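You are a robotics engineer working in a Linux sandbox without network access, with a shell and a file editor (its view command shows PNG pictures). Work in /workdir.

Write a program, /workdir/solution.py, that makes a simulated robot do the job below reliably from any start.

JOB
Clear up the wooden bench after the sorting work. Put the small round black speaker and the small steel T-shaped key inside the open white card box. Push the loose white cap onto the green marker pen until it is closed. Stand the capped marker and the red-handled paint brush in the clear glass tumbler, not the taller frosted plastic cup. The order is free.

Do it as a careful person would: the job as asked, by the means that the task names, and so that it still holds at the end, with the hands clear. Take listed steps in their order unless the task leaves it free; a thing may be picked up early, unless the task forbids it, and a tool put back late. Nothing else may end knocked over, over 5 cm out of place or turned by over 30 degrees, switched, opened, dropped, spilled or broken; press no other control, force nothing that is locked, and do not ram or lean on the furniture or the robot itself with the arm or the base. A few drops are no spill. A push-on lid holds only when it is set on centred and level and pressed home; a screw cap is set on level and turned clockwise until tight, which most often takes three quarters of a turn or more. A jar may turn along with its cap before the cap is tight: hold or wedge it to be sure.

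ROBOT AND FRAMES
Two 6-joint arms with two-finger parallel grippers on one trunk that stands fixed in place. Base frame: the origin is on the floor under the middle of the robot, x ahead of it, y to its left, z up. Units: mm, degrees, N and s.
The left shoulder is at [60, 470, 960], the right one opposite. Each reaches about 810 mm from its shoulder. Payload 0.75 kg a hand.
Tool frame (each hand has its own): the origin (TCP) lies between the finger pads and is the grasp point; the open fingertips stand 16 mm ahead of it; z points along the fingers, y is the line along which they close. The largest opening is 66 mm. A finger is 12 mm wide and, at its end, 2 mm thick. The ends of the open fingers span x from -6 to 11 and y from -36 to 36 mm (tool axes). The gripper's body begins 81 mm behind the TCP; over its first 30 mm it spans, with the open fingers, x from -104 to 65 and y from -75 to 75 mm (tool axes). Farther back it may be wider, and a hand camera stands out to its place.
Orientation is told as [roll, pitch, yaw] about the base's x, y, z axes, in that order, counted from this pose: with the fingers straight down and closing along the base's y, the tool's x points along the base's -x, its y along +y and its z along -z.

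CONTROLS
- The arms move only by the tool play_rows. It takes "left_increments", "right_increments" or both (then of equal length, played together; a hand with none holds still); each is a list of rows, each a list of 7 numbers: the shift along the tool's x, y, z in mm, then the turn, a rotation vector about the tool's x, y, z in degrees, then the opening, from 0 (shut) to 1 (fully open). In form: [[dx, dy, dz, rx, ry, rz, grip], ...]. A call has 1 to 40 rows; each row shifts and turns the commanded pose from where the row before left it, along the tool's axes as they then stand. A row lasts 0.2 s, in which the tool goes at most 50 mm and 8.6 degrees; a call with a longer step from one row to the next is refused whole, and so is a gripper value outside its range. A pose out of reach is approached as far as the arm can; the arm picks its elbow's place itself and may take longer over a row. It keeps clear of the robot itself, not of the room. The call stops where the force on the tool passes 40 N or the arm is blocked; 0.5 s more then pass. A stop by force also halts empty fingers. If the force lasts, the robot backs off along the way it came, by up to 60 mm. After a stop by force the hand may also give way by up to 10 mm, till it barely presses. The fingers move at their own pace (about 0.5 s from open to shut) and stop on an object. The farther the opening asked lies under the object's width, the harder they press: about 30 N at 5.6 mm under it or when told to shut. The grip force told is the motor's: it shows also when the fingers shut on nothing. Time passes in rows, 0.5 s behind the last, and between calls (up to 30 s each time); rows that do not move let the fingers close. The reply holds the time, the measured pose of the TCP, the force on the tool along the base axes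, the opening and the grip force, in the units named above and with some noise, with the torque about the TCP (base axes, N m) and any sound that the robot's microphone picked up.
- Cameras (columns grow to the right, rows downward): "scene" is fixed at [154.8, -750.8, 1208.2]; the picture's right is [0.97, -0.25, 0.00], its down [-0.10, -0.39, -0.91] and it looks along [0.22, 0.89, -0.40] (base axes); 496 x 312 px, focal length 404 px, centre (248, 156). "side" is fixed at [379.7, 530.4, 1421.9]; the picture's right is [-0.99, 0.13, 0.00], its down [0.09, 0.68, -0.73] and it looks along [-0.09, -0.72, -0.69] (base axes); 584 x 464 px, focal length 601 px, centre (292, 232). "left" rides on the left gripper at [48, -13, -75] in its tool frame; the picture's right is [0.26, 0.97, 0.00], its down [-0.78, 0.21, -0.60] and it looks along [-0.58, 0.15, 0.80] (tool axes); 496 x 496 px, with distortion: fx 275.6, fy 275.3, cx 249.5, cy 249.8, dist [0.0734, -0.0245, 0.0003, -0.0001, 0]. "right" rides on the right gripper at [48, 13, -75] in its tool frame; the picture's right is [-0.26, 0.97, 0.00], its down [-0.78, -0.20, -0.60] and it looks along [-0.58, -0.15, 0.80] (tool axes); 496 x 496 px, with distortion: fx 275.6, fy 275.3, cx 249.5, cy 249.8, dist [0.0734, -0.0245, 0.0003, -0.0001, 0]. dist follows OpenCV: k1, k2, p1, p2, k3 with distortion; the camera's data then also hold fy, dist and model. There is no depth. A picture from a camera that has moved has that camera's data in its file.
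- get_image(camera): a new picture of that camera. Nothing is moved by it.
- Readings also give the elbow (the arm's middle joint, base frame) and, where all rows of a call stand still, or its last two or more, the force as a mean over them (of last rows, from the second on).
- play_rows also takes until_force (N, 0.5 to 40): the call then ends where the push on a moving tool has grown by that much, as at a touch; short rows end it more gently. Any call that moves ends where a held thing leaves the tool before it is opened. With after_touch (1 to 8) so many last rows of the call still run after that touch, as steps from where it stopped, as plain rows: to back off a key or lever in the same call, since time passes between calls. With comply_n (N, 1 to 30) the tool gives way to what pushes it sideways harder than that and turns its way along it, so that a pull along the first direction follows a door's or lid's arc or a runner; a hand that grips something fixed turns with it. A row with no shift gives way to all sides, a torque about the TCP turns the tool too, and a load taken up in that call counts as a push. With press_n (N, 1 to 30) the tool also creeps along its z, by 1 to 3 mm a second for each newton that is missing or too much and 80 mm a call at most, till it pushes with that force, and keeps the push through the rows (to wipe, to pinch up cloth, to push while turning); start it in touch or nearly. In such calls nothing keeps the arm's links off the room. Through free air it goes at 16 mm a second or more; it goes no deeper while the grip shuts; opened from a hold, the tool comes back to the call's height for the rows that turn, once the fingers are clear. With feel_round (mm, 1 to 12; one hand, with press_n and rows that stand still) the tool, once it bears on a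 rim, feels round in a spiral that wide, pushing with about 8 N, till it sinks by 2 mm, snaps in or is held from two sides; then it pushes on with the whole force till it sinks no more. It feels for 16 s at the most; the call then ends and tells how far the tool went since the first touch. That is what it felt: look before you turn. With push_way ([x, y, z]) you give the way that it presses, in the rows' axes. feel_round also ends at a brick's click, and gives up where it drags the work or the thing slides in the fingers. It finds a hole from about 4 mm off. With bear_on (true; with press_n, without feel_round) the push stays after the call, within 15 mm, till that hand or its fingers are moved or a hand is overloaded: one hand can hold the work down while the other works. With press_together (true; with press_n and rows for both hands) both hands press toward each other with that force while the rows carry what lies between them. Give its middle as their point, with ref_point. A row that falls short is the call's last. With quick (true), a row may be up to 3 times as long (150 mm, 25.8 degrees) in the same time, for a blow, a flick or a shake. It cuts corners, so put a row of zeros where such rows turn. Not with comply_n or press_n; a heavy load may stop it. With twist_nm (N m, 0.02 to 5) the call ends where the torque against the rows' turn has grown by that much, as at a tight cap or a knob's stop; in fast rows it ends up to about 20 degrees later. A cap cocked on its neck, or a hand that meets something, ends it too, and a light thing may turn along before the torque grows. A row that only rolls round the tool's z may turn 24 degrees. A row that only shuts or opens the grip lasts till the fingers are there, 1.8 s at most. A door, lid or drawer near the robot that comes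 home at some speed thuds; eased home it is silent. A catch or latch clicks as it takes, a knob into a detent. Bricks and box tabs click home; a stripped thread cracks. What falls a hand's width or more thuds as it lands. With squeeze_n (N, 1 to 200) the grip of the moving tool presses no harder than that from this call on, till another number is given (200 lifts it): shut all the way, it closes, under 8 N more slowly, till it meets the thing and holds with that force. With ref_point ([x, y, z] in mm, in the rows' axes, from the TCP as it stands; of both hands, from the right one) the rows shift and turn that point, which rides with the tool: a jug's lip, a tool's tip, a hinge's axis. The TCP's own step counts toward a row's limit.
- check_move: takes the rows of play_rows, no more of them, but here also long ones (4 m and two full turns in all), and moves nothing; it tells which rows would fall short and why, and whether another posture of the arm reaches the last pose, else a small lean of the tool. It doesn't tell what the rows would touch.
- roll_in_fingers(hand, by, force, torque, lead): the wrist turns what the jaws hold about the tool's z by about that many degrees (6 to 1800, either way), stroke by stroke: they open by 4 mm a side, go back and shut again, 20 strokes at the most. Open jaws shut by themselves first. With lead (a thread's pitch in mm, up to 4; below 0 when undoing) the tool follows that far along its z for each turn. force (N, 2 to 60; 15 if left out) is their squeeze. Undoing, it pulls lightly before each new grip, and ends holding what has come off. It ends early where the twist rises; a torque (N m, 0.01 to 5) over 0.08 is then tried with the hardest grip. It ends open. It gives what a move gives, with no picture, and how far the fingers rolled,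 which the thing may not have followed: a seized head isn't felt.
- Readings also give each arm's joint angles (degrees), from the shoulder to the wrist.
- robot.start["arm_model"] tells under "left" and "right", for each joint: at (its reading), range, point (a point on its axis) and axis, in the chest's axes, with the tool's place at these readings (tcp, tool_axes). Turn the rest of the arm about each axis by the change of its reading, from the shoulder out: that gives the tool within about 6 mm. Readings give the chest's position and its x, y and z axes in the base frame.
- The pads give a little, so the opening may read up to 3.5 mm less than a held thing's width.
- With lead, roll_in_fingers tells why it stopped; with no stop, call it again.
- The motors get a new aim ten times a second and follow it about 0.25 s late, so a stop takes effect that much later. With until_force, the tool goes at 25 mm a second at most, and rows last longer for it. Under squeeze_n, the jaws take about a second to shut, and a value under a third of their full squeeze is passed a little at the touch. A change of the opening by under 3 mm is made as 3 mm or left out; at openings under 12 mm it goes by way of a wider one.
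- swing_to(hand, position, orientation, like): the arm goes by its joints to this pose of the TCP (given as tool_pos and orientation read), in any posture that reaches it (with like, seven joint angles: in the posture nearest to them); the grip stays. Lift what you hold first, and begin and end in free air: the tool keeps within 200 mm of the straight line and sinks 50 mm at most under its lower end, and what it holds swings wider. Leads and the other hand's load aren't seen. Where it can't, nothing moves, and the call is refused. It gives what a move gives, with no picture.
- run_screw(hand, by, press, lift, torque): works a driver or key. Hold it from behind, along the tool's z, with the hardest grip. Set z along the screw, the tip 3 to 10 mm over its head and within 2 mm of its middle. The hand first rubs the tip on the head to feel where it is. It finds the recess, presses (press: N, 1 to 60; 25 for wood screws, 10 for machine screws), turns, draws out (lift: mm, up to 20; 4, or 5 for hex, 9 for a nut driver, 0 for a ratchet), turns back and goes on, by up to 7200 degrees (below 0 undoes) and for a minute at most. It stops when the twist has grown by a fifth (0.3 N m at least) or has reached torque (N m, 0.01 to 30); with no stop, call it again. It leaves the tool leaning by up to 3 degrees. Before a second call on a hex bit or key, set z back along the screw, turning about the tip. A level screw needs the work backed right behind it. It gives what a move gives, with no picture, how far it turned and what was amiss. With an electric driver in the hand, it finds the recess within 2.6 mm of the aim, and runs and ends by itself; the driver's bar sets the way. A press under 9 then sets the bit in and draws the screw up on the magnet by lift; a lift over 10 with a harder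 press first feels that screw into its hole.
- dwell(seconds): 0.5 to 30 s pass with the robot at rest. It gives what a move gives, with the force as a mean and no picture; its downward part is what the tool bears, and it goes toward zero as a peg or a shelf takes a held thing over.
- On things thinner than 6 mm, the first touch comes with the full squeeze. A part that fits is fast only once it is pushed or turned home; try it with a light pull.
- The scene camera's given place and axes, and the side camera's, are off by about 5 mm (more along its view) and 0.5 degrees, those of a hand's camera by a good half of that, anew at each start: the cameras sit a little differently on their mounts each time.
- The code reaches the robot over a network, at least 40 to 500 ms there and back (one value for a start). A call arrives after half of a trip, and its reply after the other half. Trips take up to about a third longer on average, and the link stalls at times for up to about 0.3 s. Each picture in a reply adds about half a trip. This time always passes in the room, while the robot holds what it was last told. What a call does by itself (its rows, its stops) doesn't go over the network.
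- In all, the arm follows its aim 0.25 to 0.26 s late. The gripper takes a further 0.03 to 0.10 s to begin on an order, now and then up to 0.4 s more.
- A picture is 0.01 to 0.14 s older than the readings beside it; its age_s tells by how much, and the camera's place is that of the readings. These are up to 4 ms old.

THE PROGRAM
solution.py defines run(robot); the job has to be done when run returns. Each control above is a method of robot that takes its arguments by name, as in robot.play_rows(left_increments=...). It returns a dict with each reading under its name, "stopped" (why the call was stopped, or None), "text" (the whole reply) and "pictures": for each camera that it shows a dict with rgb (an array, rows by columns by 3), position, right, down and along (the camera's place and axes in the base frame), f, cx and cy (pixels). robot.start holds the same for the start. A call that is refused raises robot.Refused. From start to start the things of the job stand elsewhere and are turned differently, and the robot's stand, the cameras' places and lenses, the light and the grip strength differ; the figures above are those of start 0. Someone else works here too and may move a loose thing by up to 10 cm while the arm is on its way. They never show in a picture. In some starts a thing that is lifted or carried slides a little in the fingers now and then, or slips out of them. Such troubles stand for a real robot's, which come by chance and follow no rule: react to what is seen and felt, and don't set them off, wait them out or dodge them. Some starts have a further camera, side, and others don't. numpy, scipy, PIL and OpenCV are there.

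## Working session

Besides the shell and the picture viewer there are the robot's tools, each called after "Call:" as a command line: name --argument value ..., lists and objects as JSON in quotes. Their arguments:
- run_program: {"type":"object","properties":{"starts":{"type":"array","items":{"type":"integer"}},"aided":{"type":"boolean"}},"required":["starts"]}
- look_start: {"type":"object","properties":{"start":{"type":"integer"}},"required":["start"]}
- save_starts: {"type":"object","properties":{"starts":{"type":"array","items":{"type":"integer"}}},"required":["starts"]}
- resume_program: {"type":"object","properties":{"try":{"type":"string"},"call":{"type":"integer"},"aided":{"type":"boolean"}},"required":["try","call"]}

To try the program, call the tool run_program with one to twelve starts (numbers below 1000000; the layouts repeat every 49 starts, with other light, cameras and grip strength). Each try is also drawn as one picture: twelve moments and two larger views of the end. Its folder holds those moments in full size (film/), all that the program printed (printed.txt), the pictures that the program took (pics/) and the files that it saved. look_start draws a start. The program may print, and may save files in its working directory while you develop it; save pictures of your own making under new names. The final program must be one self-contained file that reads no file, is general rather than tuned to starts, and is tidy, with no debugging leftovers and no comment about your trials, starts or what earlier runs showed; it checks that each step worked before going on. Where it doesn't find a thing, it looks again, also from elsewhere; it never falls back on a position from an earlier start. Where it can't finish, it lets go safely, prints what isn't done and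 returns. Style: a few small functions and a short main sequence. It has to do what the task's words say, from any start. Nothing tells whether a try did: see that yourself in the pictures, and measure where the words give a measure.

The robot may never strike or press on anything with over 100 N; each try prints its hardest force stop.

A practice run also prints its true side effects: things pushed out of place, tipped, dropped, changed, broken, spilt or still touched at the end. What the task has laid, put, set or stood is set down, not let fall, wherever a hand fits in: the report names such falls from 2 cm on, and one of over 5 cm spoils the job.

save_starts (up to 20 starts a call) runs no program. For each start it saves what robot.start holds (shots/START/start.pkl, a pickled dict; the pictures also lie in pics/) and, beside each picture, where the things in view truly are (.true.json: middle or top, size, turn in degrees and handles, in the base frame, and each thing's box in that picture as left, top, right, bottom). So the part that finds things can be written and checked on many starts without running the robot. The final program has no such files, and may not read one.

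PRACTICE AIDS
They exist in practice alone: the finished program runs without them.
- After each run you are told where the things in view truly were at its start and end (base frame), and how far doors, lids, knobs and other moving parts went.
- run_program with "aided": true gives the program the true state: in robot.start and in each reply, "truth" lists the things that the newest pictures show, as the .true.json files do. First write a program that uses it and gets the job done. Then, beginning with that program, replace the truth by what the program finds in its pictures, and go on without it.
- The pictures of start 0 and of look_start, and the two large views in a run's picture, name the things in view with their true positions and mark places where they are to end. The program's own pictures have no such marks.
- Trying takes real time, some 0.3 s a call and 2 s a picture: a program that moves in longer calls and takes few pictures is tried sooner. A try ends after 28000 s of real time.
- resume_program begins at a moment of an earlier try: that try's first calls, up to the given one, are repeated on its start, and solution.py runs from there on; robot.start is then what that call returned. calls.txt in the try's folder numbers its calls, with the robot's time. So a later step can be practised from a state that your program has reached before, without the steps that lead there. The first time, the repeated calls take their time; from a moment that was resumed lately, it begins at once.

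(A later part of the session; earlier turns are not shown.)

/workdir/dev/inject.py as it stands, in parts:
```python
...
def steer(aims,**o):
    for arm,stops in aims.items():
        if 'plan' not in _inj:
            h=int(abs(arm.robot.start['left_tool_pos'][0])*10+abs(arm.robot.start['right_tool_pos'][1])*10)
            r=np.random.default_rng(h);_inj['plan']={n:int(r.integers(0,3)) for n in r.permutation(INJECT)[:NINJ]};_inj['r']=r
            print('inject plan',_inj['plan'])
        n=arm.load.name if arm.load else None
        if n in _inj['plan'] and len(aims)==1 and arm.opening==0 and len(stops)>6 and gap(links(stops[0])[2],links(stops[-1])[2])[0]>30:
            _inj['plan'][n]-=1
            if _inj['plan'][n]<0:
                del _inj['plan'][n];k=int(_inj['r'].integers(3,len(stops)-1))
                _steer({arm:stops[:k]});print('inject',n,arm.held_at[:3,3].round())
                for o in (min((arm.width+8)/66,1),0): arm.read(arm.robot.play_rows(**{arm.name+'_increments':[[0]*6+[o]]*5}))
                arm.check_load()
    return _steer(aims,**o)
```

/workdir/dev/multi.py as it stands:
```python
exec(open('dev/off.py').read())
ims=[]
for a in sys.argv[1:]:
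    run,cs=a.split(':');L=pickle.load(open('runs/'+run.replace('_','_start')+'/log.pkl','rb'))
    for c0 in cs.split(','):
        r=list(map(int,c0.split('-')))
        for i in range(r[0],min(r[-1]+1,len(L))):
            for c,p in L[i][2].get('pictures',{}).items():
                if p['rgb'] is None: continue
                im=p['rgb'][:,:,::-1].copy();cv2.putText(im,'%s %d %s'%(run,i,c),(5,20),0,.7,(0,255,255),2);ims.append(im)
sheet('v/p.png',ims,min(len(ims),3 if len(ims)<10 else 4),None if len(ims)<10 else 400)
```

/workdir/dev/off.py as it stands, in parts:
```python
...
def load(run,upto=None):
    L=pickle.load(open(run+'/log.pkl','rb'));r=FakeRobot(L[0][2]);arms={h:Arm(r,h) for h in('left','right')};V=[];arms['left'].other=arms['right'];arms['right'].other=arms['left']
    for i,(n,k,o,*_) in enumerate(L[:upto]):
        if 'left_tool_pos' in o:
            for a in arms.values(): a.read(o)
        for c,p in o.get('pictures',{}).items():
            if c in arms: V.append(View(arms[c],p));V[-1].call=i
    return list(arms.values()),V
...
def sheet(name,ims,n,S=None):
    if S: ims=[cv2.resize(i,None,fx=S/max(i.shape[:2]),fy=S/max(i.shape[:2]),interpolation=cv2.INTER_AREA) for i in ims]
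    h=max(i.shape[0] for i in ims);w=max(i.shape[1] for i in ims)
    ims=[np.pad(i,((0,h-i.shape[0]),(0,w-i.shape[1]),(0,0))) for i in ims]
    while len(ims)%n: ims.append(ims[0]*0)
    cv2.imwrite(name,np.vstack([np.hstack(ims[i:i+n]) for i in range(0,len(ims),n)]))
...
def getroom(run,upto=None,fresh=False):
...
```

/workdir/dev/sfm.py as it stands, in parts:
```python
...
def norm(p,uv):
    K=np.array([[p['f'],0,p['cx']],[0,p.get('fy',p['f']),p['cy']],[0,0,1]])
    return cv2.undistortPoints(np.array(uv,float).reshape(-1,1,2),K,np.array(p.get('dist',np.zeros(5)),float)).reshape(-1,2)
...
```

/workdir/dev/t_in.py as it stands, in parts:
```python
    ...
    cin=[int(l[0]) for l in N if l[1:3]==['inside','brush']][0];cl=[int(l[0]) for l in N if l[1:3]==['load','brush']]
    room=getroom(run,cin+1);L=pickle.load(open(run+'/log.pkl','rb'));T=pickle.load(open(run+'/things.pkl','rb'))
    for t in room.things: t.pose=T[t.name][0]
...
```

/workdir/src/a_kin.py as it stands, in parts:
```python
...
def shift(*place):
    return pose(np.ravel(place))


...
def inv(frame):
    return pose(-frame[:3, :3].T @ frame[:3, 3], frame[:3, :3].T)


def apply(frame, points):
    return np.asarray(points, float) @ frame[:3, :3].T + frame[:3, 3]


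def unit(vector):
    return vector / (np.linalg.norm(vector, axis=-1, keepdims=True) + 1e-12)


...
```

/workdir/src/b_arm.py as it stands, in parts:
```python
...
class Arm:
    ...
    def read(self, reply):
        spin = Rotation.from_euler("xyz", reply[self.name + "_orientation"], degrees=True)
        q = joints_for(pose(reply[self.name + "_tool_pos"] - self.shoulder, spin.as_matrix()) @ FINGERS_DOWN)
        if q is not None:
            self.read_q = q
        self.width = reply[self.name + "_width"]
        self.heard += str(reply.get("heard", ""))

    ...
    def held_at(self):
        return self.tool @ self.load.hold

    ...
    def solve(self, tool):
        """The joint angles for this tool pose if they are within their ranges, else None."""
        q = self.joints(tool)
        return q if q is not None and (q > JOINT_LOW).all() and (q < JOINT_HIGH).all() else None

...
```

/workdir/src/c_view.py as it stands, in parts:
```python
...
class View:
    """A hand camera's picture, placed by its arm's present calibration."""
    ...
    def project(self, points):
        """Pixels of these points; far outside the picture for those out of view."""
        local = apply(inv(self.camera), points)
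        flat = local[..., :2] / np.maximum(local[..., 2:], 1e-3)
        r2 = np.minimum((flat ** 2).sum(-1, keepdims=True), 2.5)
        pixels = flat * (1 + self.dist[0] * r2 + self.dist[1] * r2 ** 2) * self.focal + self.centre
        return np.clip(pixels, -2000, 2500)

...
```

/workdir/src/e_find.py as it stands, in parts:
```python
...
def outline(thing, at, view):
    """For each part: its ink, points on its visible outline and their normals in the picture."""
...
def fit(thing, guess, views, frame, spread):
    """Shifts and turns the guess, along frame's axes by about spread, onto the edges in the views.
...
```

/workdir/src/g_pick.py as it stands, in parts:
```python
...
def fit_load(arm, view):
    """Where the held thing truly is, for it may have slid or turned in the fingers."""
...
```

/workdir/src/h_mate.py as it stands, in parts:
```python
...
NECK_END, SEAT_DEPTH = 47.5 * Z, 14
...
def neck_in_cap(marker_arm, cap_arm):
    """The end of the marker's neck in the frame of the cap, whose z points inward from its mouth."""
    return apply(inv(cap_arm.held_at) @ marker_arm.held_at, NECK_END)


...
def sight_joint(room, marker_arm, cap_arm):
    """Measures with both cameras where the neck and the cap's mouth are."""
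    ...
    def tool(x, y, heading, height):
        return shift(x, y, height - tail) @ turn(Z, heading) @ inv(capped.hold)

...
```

Call:
run_program --starts '[138,139,140,141,142,143,144,145,146]'

```text
start 138: the program ran to its end; ended at 537 s after 196 calls; force stops 0; side effects: none; picture: runs/026_start138/film.png
truly, at the start (base frame, mm): small black speaker middle [370.0, -129.0, 742.0], turned 34.0 degrees; white card insert top [460.0, -43.0, 736.0], turned 80.0 degrees; small steel t key middle [426.0, -210.0, 738.0], turned -12.0 degrees; green marker middle [345.0, -25.0, 743.0], turned 0.0 degrees; glass tumbler middle [500.0, 130.0, 780.0], turned -90.0 degrees; narrow red paint brush middle [377.0, 209.0, 741.0], turned -73.0 degrees; marker cap middle [345.0, 102.0, 752.0], turned -90.0 degrees; white card insert middle [460.0, -43.0, 763.0], turned 80.0 degrees; pale grey light switch middle [427.0, -302.0, 740.0], turned -73.0 degrees; black webbing strap middle [416.0, -338.0, 743.0], its own corners [[414.0, -466.0, 735.0], [406.0, -305.0, 747.0], [387.0, -282.0, 741.0], [384.0, -459.0, 735.0]], 88% lying open; frosted plastic cup middle [588.0, 110.0, 797.0], turned -90.0 degrees
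truly, at the end (base frame, mm): small black speaker middle [473.0, -41.0, 748.0], turned 25.0 degrees; white card insert top [460.0, -43.0, 736.0], turned 80.0 degrees; small steel t key middle [462.0, -45.0, 742.0], turned 83.0 degrees; green marker middle [478.0, 136.0, 801.0], turned 64.0 degrees; glass tumbler middle [500.0, 130.0, 780.0], turned -90.0 degrees; narrow red paint brush middle [518.0, 145.0, 818.0], turned 40.0 degrees; black webbing strap middle [416.0, -338.0, 743.0], its own corners [[414.0, -466.0, 735.0], [406.0, -305.0, 747.0], [387.0, -282.0, 741.0], [384.0, -459.0, 735.0]], 88% lying open; marker cap middle [476.0, 136.0, 853.0], turned 48.0 degrees; pale grey light switch middle [427.0, -302.0, 740.0], turned -73.0 degrees; black power adapter middle [451.0, -539.0, 749.0], turned 176.0 degrees; black three-way socket wrench middle [515.0, 285.0, 742.0], turned -90.0 degrees; big led bulb middle [520.0, -483.0, 765.0], turned -76.0 degrees; blue bottle opener middle [545.0, -343.0, 736.0], turned -150.0 degrees; red perfume bottle middle [571.0, -271.0, 749.0], turned 35.0 degrees; white power adapter middle [468.0, -643.0, 748.0], turned -79.0 degrees
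truly, parts that move: perfume bottle sprayer slides from 0 (shut) to 2 (open) mm: -0 at the start, -0 to -0 on the way, -0 at the end

start 139: the program ran to its end; ended at 566 s after 218 calls; force stops 0; side effects: none; picture: runs/026_start139/film.png
truly, at the start (base frame, mm): small black speaker middle [395.0, -107.0, 742.0], turned -75.0 degrees; small steel t key middle [461.0, -158.0, 738.0], turned -103.0 degrees; green marker middle [345.0, -25.0, 743.0], turned 0.0 degrees; glass tumbler middle [500.0, 130.0, 780.0], turned -90.0 degrees; narrow red paint brush middle [402.0, 233.0, 741.0], turned -96.0 degrees; marker cap middle [345.0, 102.0, 752.0], turned -90.0 degrees; frosted plastic cup middle [588.0, 110.0, 797.0], turned -90.0 degrees; black three-way socket wrench middle [515.0, 285.0, 742.0], turned -90.0 degrees; white card insert middle [555.0, -12.0, 763.0], turned 124.0 degrees; pale grey light switch middle [427.0, -302.0, 740.0], turned -73.0 degrees; black trim bar middle [570.0, -170.0, 741.0], turned 0.0 degrees; black webbing strap middle [416.0, -338.0, 743.0], its own corners [[414.0, -466.0, 735.0], [406.0, -305.0, 747.0], [387.0, -282.0, 741.0], [384.0, -459.0, 735.0]], 88% lying open; red perfume bottle middle [571.0, -271.0, 749.0], turned 35.0 degrees; perfume bottle sprayer middle [612.0, -242.0, 749.0], slid to -0.0 (shut 0.0, open 2.0); blue bottle opener middle [545.0, -343.0, 736.0], turned -150.0 degrees
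truly, at the end (base frame, mm): small black speaker middle [570.0, -12.0, 748.0], turned -131.0 degrees; small steel t key middle [557.0, -8.0, 742.0], turned 38.0 degrees; green marker middle [480.0, 134.0, 801.0], turned 16.0 degrees; glass tumbler middle [500.0, 130.0, 780.0], turned -90.0 degrees; narrow red paint brush middle [518.0, 145.0, 819.0], turned 44.0 degrees; black webbing strap middle [416.0, -338.0, 743.0], its own corners [[414.0, -466.0, 735.0], [406.0, -305.0, 747.0], [387.0, -282.0, 741.0], [384.0, -459.0, 735.0]], 88% lying open; pale grey light switch middle [427.0, -302.0, 740.0], turned -73.0 degrees; marker cap middle [478.0, 135.0, 853.0], turned -17.0 degrees; black power adapter middle [451.0, -539.0, 749.0], turned 176.0 degrees; big led bulb middle [520.0, -483.0, 765.0], turned -76.0 degrees; black three-way socket wrench middle [515.0, 285.0, 742.0], turned -90.0 degrees; blue plastic clip middle [473.0, -581.0, 744.0], turned -178.0 degrees; blue bottle opener middle [545.0, -343.0, 736.0], turned -150.0 degrees; red perfume bottle middle [571.0, -271.0, 749.0], turned 35.0 degrees; round yellow sticker middle [468.0, -644.0, 762.0], its own corners [[455.0, -635.0, 762.0], [459.0, -657.0, 762.0], [485.0, -652.0, 762.0], [480.0, -630.0, 762.0]], 100% lying open; white power adapter middle [468.0, -643.0, 748.0], turned -79.0 degrees
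truly, parts that move: perfume bottle sprayer slides from 0 (shut) to 2 (open) mm: -0 at the start, -0 to -0 on the way, -0 at the end
Trouble: the fingers missed the key
Trouble: the key was not where it had been seen

start 140: the program ran to its end; ended at 640 s after 228 calls; force stops 0; side effects: none; picture: runs/026_start140/film.png
truly, at the start (base frame, mm): small black speaker middle [436.0, -181.0, 742.0], turned 142.0 degrees; white card insert top [560.0, -156.0, 736.0], turned 3.0 degrees; small steel t key middle [387.0, -308.0, 738.0], turned 147.0 degrees; green marker middle [345.0, -125.0, 743.0], turned 0.0 degrees; glass tumbler middle [500.0, 30.0, 780.0], turned -90.0 degrees; narrow red paint brush middle [425.0, 69.0, 741.0], turned 110.0 degrees; marker cap middle [345.0, 2.0, 752.0], turned -90.0 degrees; frosted plastic cup middle [588.0, 10.0, 797.0], turned -90.0 degrees; black three-way socket wrench middle [515.0, 185.0, 742.0], turned -90.0 degrees; pale grey light switch middle [427.0, -402.0, 740.0], turned -73.0 degrees; black webbing strap middle [416.0, -438.0, 743.0], its own corners [[414.0, -566.0, 735.0], [406.0, -405.0, 747.0], [387.0, -382.0, 741.0], [384.0, -559.0, 735.0]], 88% lying open; red perfume bottle middle [571.0, -371.0, 749.0], turned 35.0 degrees; white card insert middle [560.0, -156.0, 763.0], turned 3.0 degrees; black trim bar middle [570.0, -270.0, 741.0], turned 0.0 degrees; blue bottle opener middle [545.0, -443.0, 736.0], turned -150.0 degrees; perfume bottle sprayer middle [612.0, -342.0, 749.0], slid to -0.0 (shut 0.0, open 2.0)
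truly, at the end (base frame, mm): small black speaker middle [563.0, -162.0, 748.0], turned -115.0 degrees; white card insert top [560.0, -156.0, 736.0], turned 3.0 degrees; small steel t key middle [559.0, -154.0, 742.0], turned -3.0 degrees; green marker middle [486.0, 48.0, 801.0], turned 133.0 degrees; glass tumbler middle [500.0, 30.0, 780.0], turned -90.0 degrees; narrow red paint brush middle [518.0, 44.0, 818.0], turned 39.0 degrees; black webbing strap middle [416.0, -438.0, 743.0], its own corners [[414.0, -566.0, 735.0], [406.0, -405.0, 747.0], [387.0, -382.0, 741.0], [384.0, -559.0, 735.0]], 88% lying open; pale grey light switch middle [427.0, -402.0, 740.0], turned -73.0 degrees; red perfume bottle middle [571.0, -371.0, 749.0], turned 35.0 degrees; blue bottle opener middle [545.0, -443.0, 736.0], turned -150.0 degrees; marker cap middle [481.0, 55.0, 853.0], turned 81.0 degrees; black three-way socket wrench middle [515.0, 185.0, 742.0], turned -90.0 degrees; big led bulb middle [520.0, -583.0, 765.0], turned -76.0 degrees; black power adapter middle [451.0, -639.0, 749.0], turned 176.0 degrees; black trim bar middle [570.0, -270.0, 741.0], turned 0.0 degrees
truly, parts that move: perfume bottle sprayer slides from 0 (shut) to 2 (open) mm: -0 at the start, -0 to -0 on the way, -0 at the end
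Trouble: the brush slipped out of the left hand

start 141: the program ran to its end; ended at 528 s after 191 calls; force stops 0; side effects: none; picture: runs/026_start141/film.png
truly, at the start (base frame, mm): small black speaker middle [390.0, -188.0, 742.0], turned -129.0 degrees; white card insert top [524.0, -64.0, 736.0], turned 146.0 degrees; small steel t key middle [403.0, -44.0, 738.0], turned -117.0 degrees; green marker middle [345.0, -25.0, 743.0], turned 0.0 degrees; glass tumbler middle [500.0, 130.0, 780.0], turned -90.0 degrees; narrow red paint brush middle [425.0, 170.0, 741.0], turned 110.0 degrees; marker cap middle [345.0, 102.0, 752.0], turned -90.0 degrees; pale grey light switch middle [427.0, -302.0, 740.0], turned -73.0 degrees; black webbing strap middle [416.0, -338.0, 743.0], its own corners [[414.0, -465.0, 735.0], [406.0, -305.0, 747.0], [387.0, -282.0, 741.0], [384.0, -458.0, 735.0]], 88% lying open; white card insert middle [524.0, -64.0, 763.0], turned 146.0 degrees; black trim bar middle [570.0, -170.0, 741.0], turned 0.0 degrees; red perfume bottle middle [571.0, -271.0, 749.0], turned 35.0 degrees; blue bottle opener middle [546.0, -343.0, 736.0], turned -150.0 degrees; perfume bottle sprayer middle [612.0, -242.0, 749.0], slid to -0.0 (shut 0.0, open 2.0); frosted plastic cup middle [588.0, 110.0, 797.0], turned -90.0 degrees
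truly, at the end (base frame, mm): small black speaker middle [530.0, -60.0, 748.0], turned -29.0 degrees; white card insert top [524.0, -64.0, 736.0], turned 146.0 degrees; small steel t key middle [520.0, -44.0, 742.0], turned 146.0 degrees; green marker middle [479.0, 138.0, 800.0], turned -50.0 degrees; glass tumbler middle [500.0, 130.0, 780.0], turned -90.0 degrees; narrow red paint brush middle [520.0, 140.0, 818.0], turned 28.0 degrees; black webbing strap middle [416.0, -338.0, 743.0], its own corners [[414.0, -465.0, 735.0], [406.0, -305.0, 747.0], [387.0, -282.0, 741.0], [384.0, -458.0, 735.0]], 88% lying open; pale grey light switch middle [427.0, -302.0, 740.0], turned -73.0 degrees; marker cap middle [478.0, 139.0, 853.0], turned -67.0 degrees; black power adapter middle [451.0, -539.0, 749.0], turned 176.0 degrees; black three-way socket wrench middle [515.0, 285.0, 742.0], turned -90.0 degrees; big led bulb middle [520.0, -483.0, 765.0], turned -76.0 degrees; blue plastic clip middle [474.0, -581.0, 744.0], turned -178.0 degrees; blue bottle opener middle [546.0, -343.0, 736.0], turned -150.0 degrees; red perfume bottle middle [571.0, -271.0, 749.0], turned 35.0 degrees; white power adapter middle [468.0, -643.0, 748.0], turned -79.0 degrees
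truly, parts that move: perfume bottle sprayer slides from 0 (shut) to 2 (open) mm: -0 at the start, -0 to -0 on the way, -0 at the end

start 142: the program ran to its end; ended at 505 s after 190 calls; force stops 0; side effects: none; picture: runs/026_start142/film.png
truly, at the start (base frame, mm): small black speaker middle [413.0, -204.0, 742.0], turned -96.0 degrees; white card insert top [435.0, -13.0, 736.0], turned 138.0 degrees; small steel t key middle [497.0, -120.0, 738.0], turned -160.0 degrees; green marker middle [345.0, -25.0, 743.0], turned 0.0 degrees; glass tumbler middle [500.0, 130.0, 780.0], turned -90.0 degrees; narrow red paint brush middle [393.0, 213.0, 741.0], turned 82.0 degrees; marker cap middle [345.0, 102.0, 752.0], turned -90.0 degrees; white card insert middle [435.0, -13.0, 763.0], turned 138.0 degrees; frosted plastic cup middle [588.0, 110.0, 797.0], turned -90.0 degrees; pale grey light switch middle [427.0, -302.0, 740.0], turned -73.0 degrees; black three-way socket wrench middle [515.0, 285.0, 742.0], turned -90.0 degrees; black webbing strap middle [416.0, -338.0, 743.0], its own corners [[414.0, -465.0, 735.0], [406.0, -305.0, 747.0], [387.0, -282.0, 741.0], [384.0, -458.0, 735.0]], 88% lying open; black trim bar middle [570.0, -170.0, 741.0], turned 0.0 degrees; red perfume bottle middle [571.0, -271.0, 749.0], turned 35.0 degrees; perfume bottle sprayer middle [612.0, -242.0, 749.0], slid to -0.0 (shut 0.0, open 2.0); blue bottle opener middle [546.0, -343.0, 736.0], turned -150.0 degrees
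truly, at the end (base frame, mm): small black speaker middle [435.0, -14.0, 748.0], turned 27.0 degrees; white card insert top [435.0, -13.0, 736.0], turned 138.0 degrees; small steel t key middle [437.0, -3.0, 742.0], turned 138.0 degrees; green marker middle [485.0, 148.0, 800.0], turned 167.0 degrees; glass tumbler middle [500.0, 130.0, 780.0], turned -90.0 degrees; narrow red paint brush middle [496.0, 109.0, 818.0], turned -101.0 degrees; black webbing strap middle [416.0, -338.0, 743.0], its own corners [[414.0, -465.0, 735.0], [406.0, -305.0, 747.0], [387.0, -282.0, 741.0], [384.0, -458.0, 735.0]], 88% lying open; pale grey light switch middle [427.0, -302.0, 740.0], turned -73.0 degrees; marker cap middle [486.0, 149.0, 853.0], turned -118.0 degrees; black power adapter middle [451.0, -539.0, 749.0], turned 176.0 degrees; big led bulb middle [520.0, -483.0, 765.0], turned -76.0 degrees; black three-way socket wrench middle [515.0, 285.0, 742.0], turned -90.0 degrees; blue plastic clip middle [474.0, -581.0, 744.0], turned -178.0 degrees; blue bottle opener middle [546.0, -343.0, 736.0], turned -150.0 degrees; round yellow sticker middle [468.0, -644.0, 762.0], its own corners [[455.0, -635.0, 762.0], [459.0, -657.0, 762.0], [485.0, -652.0, 762.0], [481.0, -630.0, 762.0]], 100% lying open; red perfume bottle middle [571.0, -271.0, 749.0], turned 35.0 degrees
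truly, parts that move: perfume bottle sprayer slides from 0 (shut) to 2 (open) mm: -0 at the start, -0 to -0 on the way, -0 at the end

start 143: the program ran to its end; ended at 557 s after 216 calls; force stops 0; side effects: none; picture: runs/026_start143/film.png
truly, at the start (base frame, mm): small black speaker middle [408.0, -249.0, 742.0], turned -126.0 degrees; white card insert top [487.0, -76.0, 736.0], turned 75.0 degrees; small steel t key middle [486.0, -223.0, 738.0], turned -79.0 degrees; green marker middle [395.0, -75.0, 743.0], turned 0.0 degrees; glass tumbler middle [550.0, 80.0, 780.0], turned -90.0 degrees; narrow red paint brush middle [423.0, 190.0, 741.0], turned 103.0 degrees; marker cap middle [395.0, 52.0, 752.0], turned -90.0 degrees; white card insert middle [487.0, -76.0, 763.0], turned 75.0 degrees; frosted plastic cup middle [638.0, 60.0, 797.0], turned -90.0 degrees; black three-way socket wrench middle [565.0, 235.0, 742.0], turned -90.0 degrees; pale grey light switch middle [477.0, -352.0, 740.0], turned -73.0 degrees; black webbing strap middle [466.0, -388.0, 743.0], its own corners [[464.0, -516.0, 735.0], [456.0, -355.0, 747.0], [437.0, -332.0, 741.0], [434.0, -509.0, 735.0]], 88% lying open
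truly, at the end (base frame, mm): small black speaker middle [485.0, -73.0, 749.0], turned -59.0 degrees; white card insert top [487.0, -76.0, 736.0], turned 75.0 degrees; small steel t key middle [490.0, -75.0, 742.0], turned -105.0 degrees; green marker middle [538.0, 101.0, 801.0], turned -131.0 degrees; glass tumbler middle [550.0, 80.0, 780.0], turned -90.0 degrees; narrow red paint brush middle [573.0, 74.0, 818.0], turned -8.0 degrees; black webbing strap middle [466.0, -388.0, 743.0], its own corners [[464.0, -516.0, 735.0], [456.0, -355.0, 747.0], [437.0, -332.0, 741.0], [434.0, -509.0, 735.0]], 88% lying open; pale grey light switch middle [477.0, -352.0, 740.0], turned -73.0 degrees; marker cap middle [536.0, 110.0, 853.0], turned -108.0 degrees; black power adapter middle [501.0, -589.0, 749.0], turned 176.0 degrees; black three-way socket wrench middle [565.0, 235.0, 742.0], turned -90.0 degrees
truly, parts that move: perfume bottle sprayer slides from 0 (shut) to 2 (open) mm: -0 at the start, -0 to -0 on the way, -0 at the end
Trouble: the fingers missed the key
Trouble: the key was not where it had been seen

start 144: the program ran to its end; ended at 651 s after 206 calls; force stops 0; side effects: none; picture: runs/026_start144/film.png
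truly, at the start (base frame, mm): small black speaker middle [456.0, -195.0, 742.0], turned -103.0 degrees; white card insert top [576.0, -13.0, 736.0], turned 172.0 degrees; small steel t key middle [459.0, -58.0, 738.0], turned -77.0 degrees; green marker middle [395.0, -25.0, 743.0], turned 0.0 degrees; glass tumbler middle [520.0, 137.0, 780.0], turned -39.0 degrees; narrow red paint brush middle [417.0, 213.0, 741.0], turned 84.0 degrees; marker cap middle [395.0, 102.0, 752.0], turned -90.0 degrees; pale grey light switch middle [477.0, -302.0, 740.0], turned -73.0 degrees; black webbing strap middle [466.0, -338.0, 743.0], its own corners [[464.0, -465.0, 735.0], [456.0, -305.0, 747.0], [437.0, -282.0, 741.0], [434.0, -458.0, 735.0]], 88% lying open; white card insert middle [576.0, -13.0, 763.0], turned 172.0 degrees; black trim bar middle [620.0, -170.0, 741.0], turned 0.0 degrees; red perfume bottle middle [621.0, -271.0, 749.0], turned 35.0 degrees
truly, at the end (base frame, mm): small black speaker middle [608.0, -3.0, 750.0], turned -70.0 degrees; white card insert top [576.0, -13.0, 736.0], turned 172.0 degrees; small steel t key middle [580.0, -15.0, 742.0], turned 65.0 degrees; green marker middle [514.0, 160.0, 800.0], turned 140.0 degrees; glass tumbler middle [520.0, 137.0, 780.0], turned -39.0 degrees; narrow red paint brush middle [528.0, 114.0, 819.0], turned -52.0 degrees; black webbing strap middle [466.0, -338.0, 743.0], its own corners [[464.0, -465.0, 735.0], [456.0, -305.0, 747.0], [437.0, -282.0, 741.0], [434.0, -458.0, 735.0]], 88% lying open; marker cap middle [514.0, 161.0, 853.0], turned -89.0 degrees; pale grey light switch middle [477.0, -302.0, 740.0], turned -73.0 degrees; black power adapter middle [501.0, -539.0, 749.0], turned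 176.0 degrees; big led bulb middle [570.0, -483.0, 765.0], turned -76.0 degrees; black three-way socket wrench middle [565.0, 285.0, 742.0], turned -90.0 degrees; blue plastic clip middle [524.0, -581.0, 744.0], turned -178.0 degrees
truly, parts that move: perfume bottle sprayer slides from 0 (shut) to 2 (open) mm: -0 at the start, -0 to -0 on the way, -0 at the end
Trouble: the brush was not where it had been seen

start 145: the program ran to its end; ended at 765 s after 314 calls; force stops 2, the hardest at 47 N; side effects: none; picture: runs/026_start145/film.png
truly, at the start (base frame, mm): small black speaker middle [423.0, -176.0, 742.0], turned -100.0 degrees; small steel t key middle [424.0, -97.0, 738.0], turned -43.0 degrees; green marker middle [345.0, -75.0, 743.0], turned 0.0 degrees; glass tumbler middle [500.0, 80.0, 780.0], turned -90.0 degrees; narrow red paint brush middle [401.0, 117.0, 741.0], turned -86.0 degrees; marker cap middle [345.0, 52.0, 752.0], turned -90.0 degrees; pale grey light switch middle [427.0, -352.0, 740.0], turned -73.0 degrees; black webbing strap middle [416.0, -388.0, 743.0], its own corners [[414.0, -516.0, 735.0], [406.0, -355.0, 747.0], [387.0, -332.0, 741.0], [384.0, -509.0, 735.0]], 88% lying open; white card insert middle [552.0, -75.0, 763.0], turned 117.0 degrees; frosted plastic cup middle [588.0, 60.0, 797.0], turned -90.0 degrees; black trim bar middle [570.0, -220.0, 741.0], turned 0.0 degrees; black three-way socket wrench middle [515.0, 235.0, 742.0], turned -90.0 degrees; red perfume bottle middle [571.0, -321.0, 749.0], turned 35.0 degrees
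truly, at the end (base frame, mm): small black speaker middle [559.0, -75.0, 749.0], turned -55.0 degrees; small steel t key middle [564.0, -69.0, 742.0], turned 123.0 degrees; green marker middle [482.0, 95.0, 801.0], turned -98.0 degrees; glass tumbler middle [500.0, 80.0, 780.0], turned -90.0 degrees; narrow red paint brush middle [502.0, 57.0, 819.0], turned -95.0 degrees; black webbing strap middle [416.0, -388.0, 743.0], its own corners [[414.0, -516.0, 735.0], [406.0, -355.0, 747.0], [387.0, -332.0, 741.0], [384.0, -509.0, 735.0]], 88% lying open; pale grey light switch middle [427.0, -352.0, 740.0], turned -73.0 degrees; marker cap middle [473.0, 99.0, 852.0], turned 67.0 degrees; black three-way socket wrench middle [515.0, 235.0, 742.0], turned -90.0 degrees; black power adapter middle [451.0, -589.0, 749.0], turned 176.0 degrees; big led bulb middle [520.0, -533.0, 765.0], turned -76.0 degrees; blue bottle opener middle [545.0, -393.0, 736.0], turned -150.0 degrees; red perfume bottle middle [571.0, -321.0, 749.0], turned 35.0 degrees; blue plastic clip middle [473.0, -631.0, 744.0], turned -178.0 degrees
truly, parts that move: perfume bottle sprayer slides from 0 (shut) to 2 (open) mm: -0 at the start, -0 to -0 on the way, -0 at the end
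Trouble: the fingers missed the speaker
Trouble: the speaker was not where it had been seen
Trouble: the cap did not go onto the marker
Trouble: the cap did not snap home

start 146: the program ran to its end; ended at 524 s after 194 calls; force stops 0; side effects: none; picture: runs/026_start146/film.png
truly, at the start (base frame, mm): small black speaker middle [365.0, -137.0, 742.0], turned -119.0 degrees; white card insert top [572.0, -63.0, 736.0], turned -135.0 degrees; small steel t key middle [454.0, -122.0, 738.0], turned 93.0 degrees; green marker middle [345.0, -25.0, 743.0], turned 0.0 degrees; glass tumbler middle [500.0, 130.0, 780.0], turned -90.0 degrees; narrow red paint brush middle [414.0, 127.0, 741.0], turned 88.0 degrees; marker cap middle [345.0, 102.0, 752.0], turned -90.0 degrees; frosted plastic cup middle [588.0, 110.0, 797.0], turned -90.0 degrees; black three-way socket wrench middle [515.0, 285.0, 742.0], turned -90.0 degrees; white card insert middle [572.0, -63.0, 763.0], turned -135.0 degrees; pale grey light switch middle [427.0, -302.0, 740.0], turned -73.0 degrees; black webbing strap middle [416.0, -338.0, 743.0], its own corners [[414.0, -466.0, 735.0], [406.0, -305.0, 747.0], [387.0, -282.0, 741.0], [384.0, -459.0, 735.0]], 88% lying open
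truly, at the end (base frame, mm): small black speaker middle [606.0, -49.0, 746.0], turned -128.0 degrees; small steel t key middle [563.0, -76.0, 742.0], turned 50.0 degrees; green marker middle [487.0, 145.0, 801.0], turned 42.0 degrees; glass tumbler middle [500.0, 130.0, 780.0], turned -90.0 degrees; narrow red paint brush middle [521.0, 128.0, 818.0], turned 2.0 degrees; black webbing strap middle [416.0, -338.0, 743.0], its own corners [[414.0, -466.0, 735.0], [406.0, -305.0, 747.0], [387.0, -282.0, 741.0], [384.0, -459.0, 735.0]], 88% lying open; pale grey light switch middle [427.0, -302.0, 740.0], turned -73.0 degrees; marker cap middle [486.0, 146.0, 853.0], turned -29.0 degrees; black power adapter middle [451.0, -539.0, 749.0], turned 176.0 degrees; big led bulb middle [520.0, -483.0, 765.0], turned -76.0 degrees; black three-way socket wrench middle [515.0, 285.0, 742.0], turned -90.0 degrees; blue plastic clip middle [473.0, -581.0, 744.0], turned -178.0 degrees; blue bottle opener middle [545.0, -343.0, 736.0], turned -150.0 degrees; red perfume bottle middle [571.0, -271.0, 749.0], turned 35.0 degrees; white power adapter middle [468.0, -643.0, 748.0], turned -79.0 degrees
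truly, parts that move: perfume bottle sprayer slides from 0 (shut) to 2 (open) mm: -0 at the start, -0 to -0 on the way, -0 at the end
```

```bash
cd /workdir; awk '$1>130' runs/026_start145/notes.txt | grep -v "take the\|put \|tumbler\|brush" | cut -c1-200 | sed 's/  */ /g; s/\.0\([,)]\)/\1/g; s/, /,/g' | tr '\n' ';' | cut -c1-2600; echo; grep -i "force on the tool" runs/026_start145/calls.txt | cut -c1-150 | head; for s in 138 139 140 141 142 143 144 146; do echo $s $(grep "inside brush\|inside cap" runs/026_start$s/notes.txt | awk '{printf "%s ", ($3=="brush")?"b"$4:"m"$5}') $(grep " press " runs/026_start$s/notes.txt | cut -d' ' -f3,4); done
```

```text
131 at [0.9 0.4 2.6];132 width 15.6 17.0;134 load marker 0.98 [1.9 0.8] 2;138 look cap 0.92 [0.3 0.3];141 at [-0.8 0.1 2.7];142 width 17.7 17.0;144 load cap 0.94 [1. 2.5] 2;144 bring the hands together [ 122. 6. 124. 99. 45. 12. -179.] 10.7;150 load marker 0.78 [1.9 2.9] 2;150 across 0.6;150 load cap 0.97 [0.8 0.7] 2;150 across 0.7;153 load marker 0.84 [1. 0.5] 2;153 across 1.9;153 load cap 0.92 [3.1 5.1] 2;153 across 2.0;178 TROUBLE the cap did not go onto the marker;178 bring the hands together [ 123. -3. 119. 99. 63. 26. -175.] 9.3;183 load marker 0.8 [1.8 0.8] 2;183 across 1.8;183 load cap 0.95 [1.7 3.3] 2;183 across 2.1;186 load marker 0.88 [1.3 1. ] 2;186 across 1.0;186 load cap 0.92 [1.2 1.5] 2;186 across 1.0;205 enter 19 [-0.4 2.9];206 press 10.0 [21.2] [15.6,17.7];209 load marker 0.76 [3.9 4.2] 2;216 width 14.3 17.0;219 load capped marker 0.62 [19.4 2.9] 30;219 stand the marker on the bench [109. 153. 302.] 7.1;227 look capped marker 0.95 [3.3 2.2];233 touch [-0.6 1. -2.4];248 press 45.0 [11.7 11.7 11.9 12.1 12.4 12.9 12.9 12.9 13. 12.8 12.9 13. 13. 11.5 11.4] [0.0];251 TROUBLE the cap did not snap home;252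 look capped marker 0.87 [ 1.1 14. ];256 touch [-0.4 0.2 -2.2];262 press snap 22.5 [11.9 12. 11.8 12.1 12.1 13. ] [0.0];267 look capped marker 0.94 [0.9 1.7];272 at [-0.8 1.5 0.2];273 width 17.9 17.0;275 load capped marker 0.9 [0.6 1.7] 2;277 load capped marker 0.96 [0.8 0.6] 2;290 inside capped marker 0.85 [-10. 8. 12.] 12;295 at [0.5 0.1 2.1];296 width 30.9 31.4;

138 m0.74 b0.66 snap 17.5
139 m0.89 b0.38 snap 15.0
140 m0.84 b0.3 b0.11 b0.08 b0.6 snap 17.5
141 m0.86 b0.48 snap 12.5
142 m0.94 b0.58 snap 17.5
143 m0.85 b0.46 snap 20.0
144 m0.9 b0.51 snap 17.5
146 m0.98 b0.48 snap 17.5
```

```bash
cd /workdir; export OMP_NUM_THREADS=1; python3 dev/multi.py 026_145:152-153,185-186,209,219; python3 -c "
import cv2;i=cv2.imread('v/p.png');cv2.imwrite('v/p.png',cv2.resize(i,None,fx=.85,fy=.85,interpolation=cv2.INTER_AREA))"
python3 - <<'E'
exec(open('dev/off.py').read())
L=pickle.load(open('runs/026_start145/log.pkl','rb'))
for i in list(range(151,178,2))+list(range(187,218)):
    o=L[i][2]
    if 'left_tool_pos' in o: print(i,''.join(k[0] for k in L[i][1] if 'incr' in k),np.round(np.subtract(o['left_tool_pos'],o['right_tool_pos'])).astype(int).tolist(),round(np.linalg.norm(o['left_wrist_force'])),round(np.linalg.norm(o['right_wrist_force'])),o['left_width'],o['right_width'],o.get('heard',''),(o['stopped'] or '')[:40],end='|')
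E
```

```text
151 l [-19, 76, 58] 8 3 17.7 15.6  |155 rl [-24, 78, 53] 7 6 17.7 15.6  |157 rl [-22, 75, 51] 10 6 17.7 15.6  |159 l [-20, 73, 49] 16 6 17.7 15.6  |161 l [-21, 70, 46] 11 4 17.7 15.6  |163 l [-20, 68, 43] 17 3 17.7 15.6  |165 l [-19, 67, 42] 20 7 17.7 15.6  |167 l [-18, 67, 43] 21 6 17.7 15.6  |169 l [-17, 66, 43] 23 7 17.7 15.6  |171 l [-16, 66, 43] 24 8 17.7 15.6  |173 rl [-16, 66, 43] 18 6 17.7 15.6  |175 rl [-15, 66, 42] 18 8 17.7 15.6  |177 l [-16, 66, 42] 22 9 17.7 15.6  |187 rl [-26, 92, 24] 11 4 17.7 15.6  |188 rl [-26, 92, 24] 9 9 17.7 15.6  |189 l [-27, 89, 20] 14 9 17.7 15.6  |190 l [-26, 85, 18] 15 8 17.7 15.6  |191 l [-26, 82, 17] 16 7 17.7 15.6  |192 l [-26, 82, 16] 16 7 17.7 15.6  |193 l [-26, 82, 16] 18 5 17.7 15.6  |194 rl [-26, 82, 16] 18 10 17.7 15.6  |195 l [-25, 82, 17] 20 8 17.7 15.6  |196 l [-25, 82, 17] 22 8 17.7 15.6  |197 l [-24, 82, 17] 22 9 17.7 15.6  |198 l [-23, 82, 17] 24 8 17.7 15.6  |199 l [-23, 81, 17] 25 10 17.7 15.6  |200 l [-21, 81, 17] 25 10 17.7 15.6  |201 l [-19, 81, 16] 27 10 17.7 15.6  |202 rl [-20, 81, 16] 21 10 17.7 15.6  |203 rl [-22, 80, 16] 18 11 17.7 15.6  |204 l [-21, 81, 16] 28 12 17.9 15.6  |205 l [-22, 68, 12] 23 12 18.2 15.9  |206 rl [-26, 60, 12] 14 23 17.7 15.6  |207 rl [-28, 56, 10] 8 11 16.6 15.6  |208 l [-30, 55, 11] 9 10 31.7 15.6  |210 l [-21, 35, 4] 9 7 31.7 15.6  |211 l [-14, 31, -4] 15 6 31.7 15.6  |212 l [-14, 30, -3] 8 6 31.7 15.6  |213 l [-12, 30, -2] 19 4 31.7 15.6  |214 l [-10, 28, 0] 19 5 31.7 15.6  |215 l [-9, 29, -2] 7 4 31.5 15.6  |216 l [-14, 27, 0] 7 5 14.3 15.6  |217 r [-11, 23, -6] 5 5 14.3 44.7  |
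```

View /workdir/v/p.png

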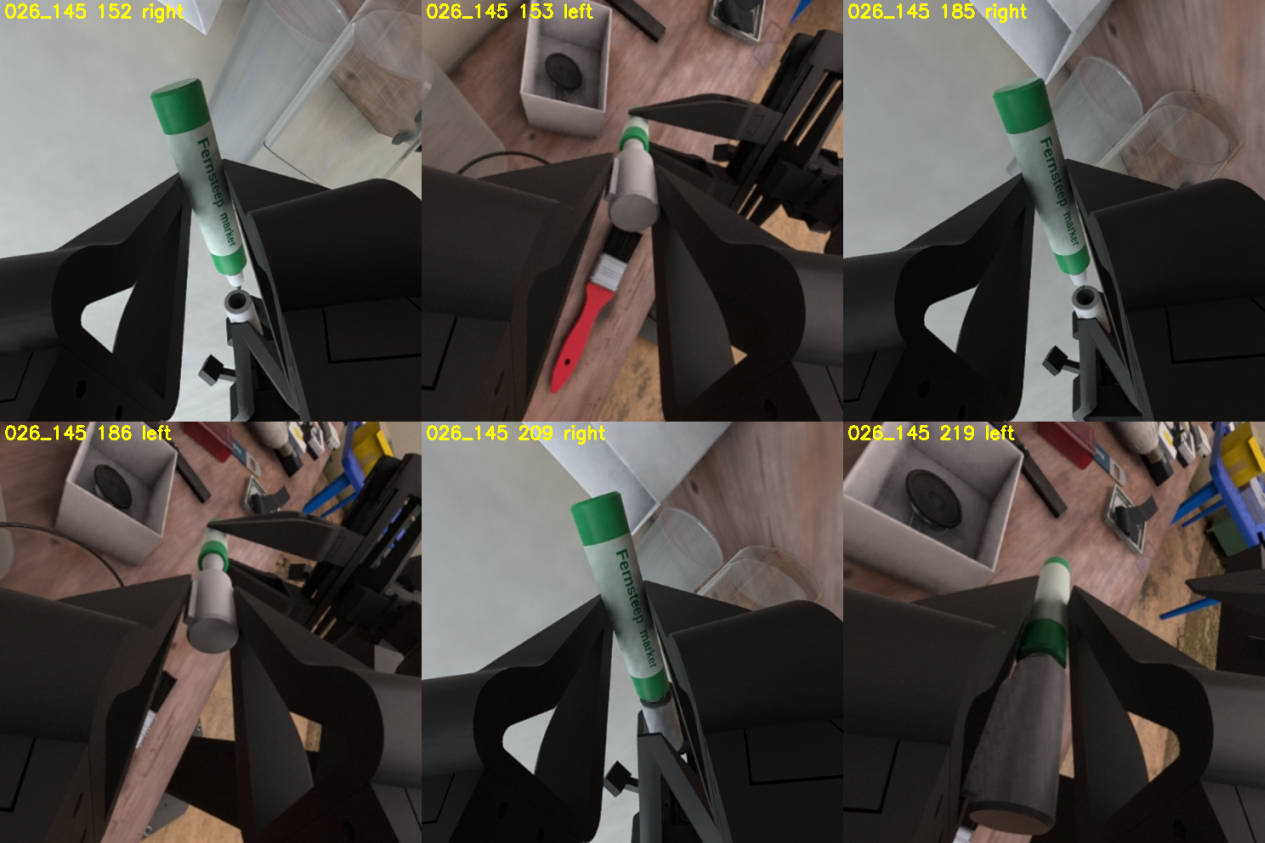

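```bash
cd /workdir; export OMP_NUM_THREADS=1; cat > dev/t_joint.py <<'E'
exec(open('dev/off.py').read())
def note(*a): pass
ims=[]
for a in sys.argv[1:]:
    r,c=a.split(':');c=int(c);run='runs/'+r.replace('_','_start');N=[l.split() for l in open(run+'/notes.txt')]
    room=getroom(run,c+1);L=pickle.load(open(run+'/log.pkl','rb'));T=pickle.load(open(run+'/things.pkl','rb'))
    V={v.call:v for v in room.survey};M,C=V[c-1].arm,V[c].arm
    for arm,name,al in ((M,'marker',-14),(C,'cap',26)):
        th=room[name];cl=[int(l[0]) for l in N if l[1:3]==['load',name] and int(l[0])<c-1]
        g=[int(l[0]) for l in N if l[1]=='width' and int(l[0])<cl[0]][-1];arm.read(L[g][2]);h=inv(arm.tool)@T[name][0];th.hold=shift(0,-apply(h,al*Z)[1],0)@h;arm.load=th
        arm.read(L[cl[0]-1][2]);th.hold=inv(arm.tool)@fit_load(arm,V[cl[0]])
    for arm in (M,C): arm.read(L[c-2][2])
    views=[V[c-1],V[c]];room.picture=lambda arm:views[arm is C]
    h0=M.load.hold,C.load.hold
    for rep in range(6):
        M.load.hold,C.load.hold=h0;sight_joint(room,M,C);d=C.tool[:3,:3].T@(apply(M.held_at,NECK_END)-C.held_at[:3,3])
        print(a,neck_in_cap(M,C).round(1),d.round(1),'capz',C.load.hold[:3,2].round(2),'angle',np.degrees(np.arccos(M.held_at[:3,2]@C.held_at[:3,2])).round(1))
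    for v in views:
        im=cv2.resize((255*(v.rgb[:,:,::-1]/255)**.7).astype('u1'),None,fx=5,fy=5,interpolation=cv2.INTER_CUBIC)
        for arm,col in ((M,(0,0,255)),(C,(255,0,0))):
            for ink,p,n in outline(arm.load,arm.held_at,v):
                for x in v.project(p): cv2.circle(im,tuple(np.rint((x+.5)*5-.5).astype(int)),2,col,-1)
        u=(v.project(C.held_at[:3,3]+(v is views[1])*8*C.held_at[:3,2])*5).astype(int);ims.append(im[u[1]-330:u[1]+330,u[0]-190:u[0]+190])
sheet('v/p.png',ims,4)
E
python3 dev/t_joint.py 026_145:153 026_145:186
```

```text
026_145:153 [ -7.2  -2.5 -14.6] [-6.2  2.3 15.1] capz [-0.06  0.03 -1.  ] angle 6.1
026_145:153 [ -4.9  -1.7 -15.4] [-4.9  1.8 15.3] capz [ 0.01 -0.   -1.  ] angle 1.8
026_145:153 [ -7.4  -2.6 -14.5] [-6.3  2.5 15. ] capz [-0.07  0.02 -1.  ] angle 5.9
026_145:153 [ -7.4  -1.7 -14.5] [-6.2  1.7 15. ] capz [-0.07  0.01 -1.  ] angle 6.6
026_145:153 [ -7.1  -2.4 -15.1] [-6.2  2.2 15.5] capz [-0.06  0.02 -1.  ] angle 5.6
026_145:153 [ -7.5  -2.7 -14.8] [-6.4  2.5 15.3] capz [-0.07  0.02 -1.  ] angle 6.2
026_145:186 [ -1.1  -1.8 -13.8] [-1.2  1.7 13.8] capz [ 0.01  0.   -1.  ] angle 1.0
026_145:186 [ -1.2  -1.7 -13.9] [-1.1  1.7 13.9] capz [-0.  0. -1.] angle 0.8
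026_145:186 [ -0.6  -0.7 -14.9] [-0.7  0.7 14.9] capz [ 0.01  0.   -1.  ] angle 1.6
026_145:186 [ -0.9  -1.7 -14.2] [-1.   1.7 14.2] capz [ 0.01  0.   -1.  ] angle 0.6
026_145:186 [ -1.2  -1.5 -14. ] [-1.4  1.6 14. ] capz [ 0.01 -0.   -1.  ] angle 1.4
026_145:186 [ -1.2  -1.4 -14.2] [-1.3  1.5 14.2] capz [ 0.01 -0.   -1.  ] angle 0.8
```

View /workdir/v/p.png

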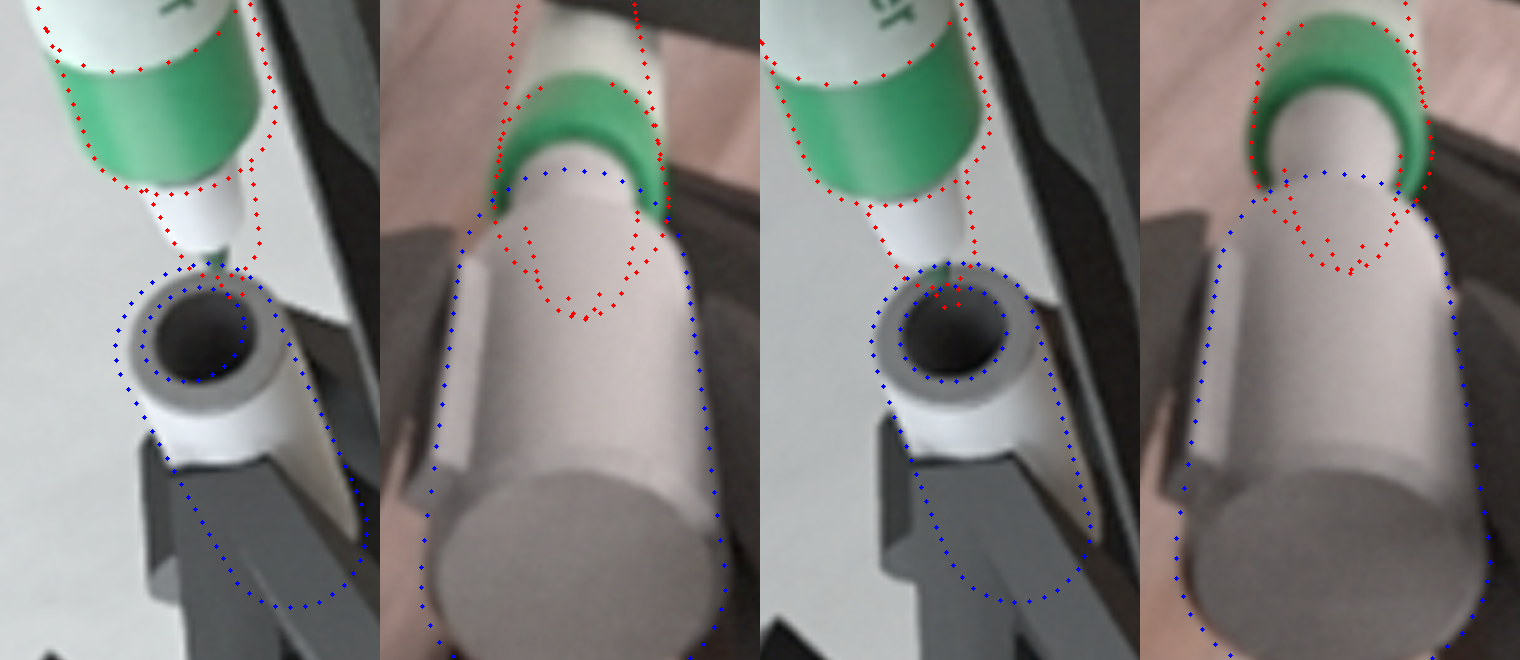

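```bash
cd /workdir; export OMP_NUM_THREADS=1; cat > dev/t_joint2.py <<'E'
exec(open('dev/off.py').read())
def note(*a): pass
def sj(M,C,views,refit,w):
    for arm, point, (own, across),ws in ((M, NECK_END, views,[w,1]), (C, np.zeros(3), views[::-1],[1,w])):
        at = fit_load(arm, own) if refit[arm is C] else arm.held_at
        seen = fit(arm.load, at, [across], shift(apply(at, point)), [1.5, 1.5, 1.5, 0, 0, 0])[0]
        ends = np.array([apply(at, point), apply(seen, point)])
        rays = unit(ends - [own.eye, across.eye])
        off_ray = (1.01 * np.eye(3) - rays[:, :, None] * rays[:, None]) if w==1 else (1.001*np.eye(3) - rays[:, :, None] * rays[:, None])*np.array(ws)[:,None,None]
        true = np.linalg.solve(off_ray.sum(0), (off_ray @ ends[..., None]).sum(0))[:, 0]
        arm.load.hold = inv(arm.tool) @ shift(true - ends[0]) @ at
out={}
runs=sorted(glob.glob('runs/019*')+glob.glob('runs/02[0126]*'))[int(sys.argv[1])::2]
for run in runs:
  try:
    N=[l.split() for l in open(run+'/notes.txt')];A=[int(l[0]) for l in N if l[1]=='across'][::2];c1,c2=A[:2]
    e=[int(l[0]) for l in N if l[1]=='enter']
    if not e or len(A)>2 and A[2]<e[0] or any(l[1]=='TROUBLE' and l[3] in('cap','marker') and int(l[0])<e[0] for l in N): continue
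    L=pickle.load(open(run+'/log.pkl','rb'));room=getroom(run,30);T=pickle.load(open(run+'/things.pkl','rb'));arms={a.name:a for a in room.arms}
    def at_call(c):
        o=[L[i][2] for i in range(c+1) if 'left_tool_pos' in L[i][2]][-1]
        for a in room.arms: a.read(o)
    def view(c):
        at_call(c);(n,p),=L[c][2]['pictures'].items();return View(arms[n],p)
    M,C=view(c1-1).arm,view(c1).arm
    for arm,name,al in ((M,'marker',-14),(C,'cap',26)):
        th=room[name];cl=[int(l[0]) for l in N if l[1:3]==['load',name] and int(l[0])<c1-1][-1]
        g=[int(l[0]) for l in N if l[1]=='width' and int(l[0])<cl][-1];at_call(g)
        th.hold=shift(0,-apply(inv(arm.tool)@T[name][0],al*Z)[1],0)@inv(arm.tool)@T[name][0];arm.load=th
        v=view(cl);th.hold=inv(arm.tool)@fit_load(arm,v)
    h0=M.load.hold,C.load.hold;V1=[view(c1-1),view(c1)];V2=[view(c2-1),view(c2)];res=[]
    for refit,w in (((1,1),1),((1,1),20),((0,0),1),((0,0),20),((1,0),20),(None,20)):
        M.load.hold,C.load.hold=h0;at_call(c1);sj(M,C,V1,(1,1),w)
        if refit: at_call(c2);sj(M,C,V2,refit,w)
        at_call(e[0]+1);d=inv(M.held_at)@C.held_at[:,3];r=(M.held_at[:3,:3]@[d[0],d[1],0])@M.tool[:3,:3];res.append([r[1],r[2],47.5-d[2]])
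    out[run]=np.array(res)
  except Exception as x: print(run,repr(x)[:60])
pickle.dump(out,open('v/j%s.pkl'%sys.argv[1],'wb'))
E
(timeout 560 python3 dev/t_joint2.py 0 & timeout 560 python3 dev/t_joint2.py 1; wait); python3 - <<'E'
import pickle,numpy as np
np.set_printoptions(precision=2,suppress=True,linewidth=200)
o={**pickle.load(open('v/j0.pkl','rb')),**pickle.load(open('v/j1.pkl','rb'))};a=np.array(list(o.values()));print(a.shape)
print('mean\n',a.mean(0).T);print('sd\n',a.std(0).T);n=np.hypot(a[...,0],a[...,1]);print('rms',np.sqrt((n**2).mean(0)),'max',n.max(0))
E
```

```text
runs/020_start18 Trouble('the marker is not made out in the left hand')
runs/022_start35 ValueError('not enough values to unpack (expected 2, got 0)'
(29, 6, 3)
mean
 [[-0.39 -0.08 -0.19 -0.13 -0.18 -0.26]
 [-0.01 -0.24 -0.29 -0.33 -0.22 -0.35]
 [12.12 11.88 11.75 11.92 11.93 11.89]]
sd
 [[0.88 0.89 0.64 0.48 0.53 0.53]
 [0.45 0.59 0.53 0.4  0.4  0.44]
 [0.65 0.63 1.19 0.69 0.75 0.75]]
rms [1.06 1.1  0.9  0.71 0.72 0.81] max [3.01 4.03 2.57 1.26 1.46 1.43]
```

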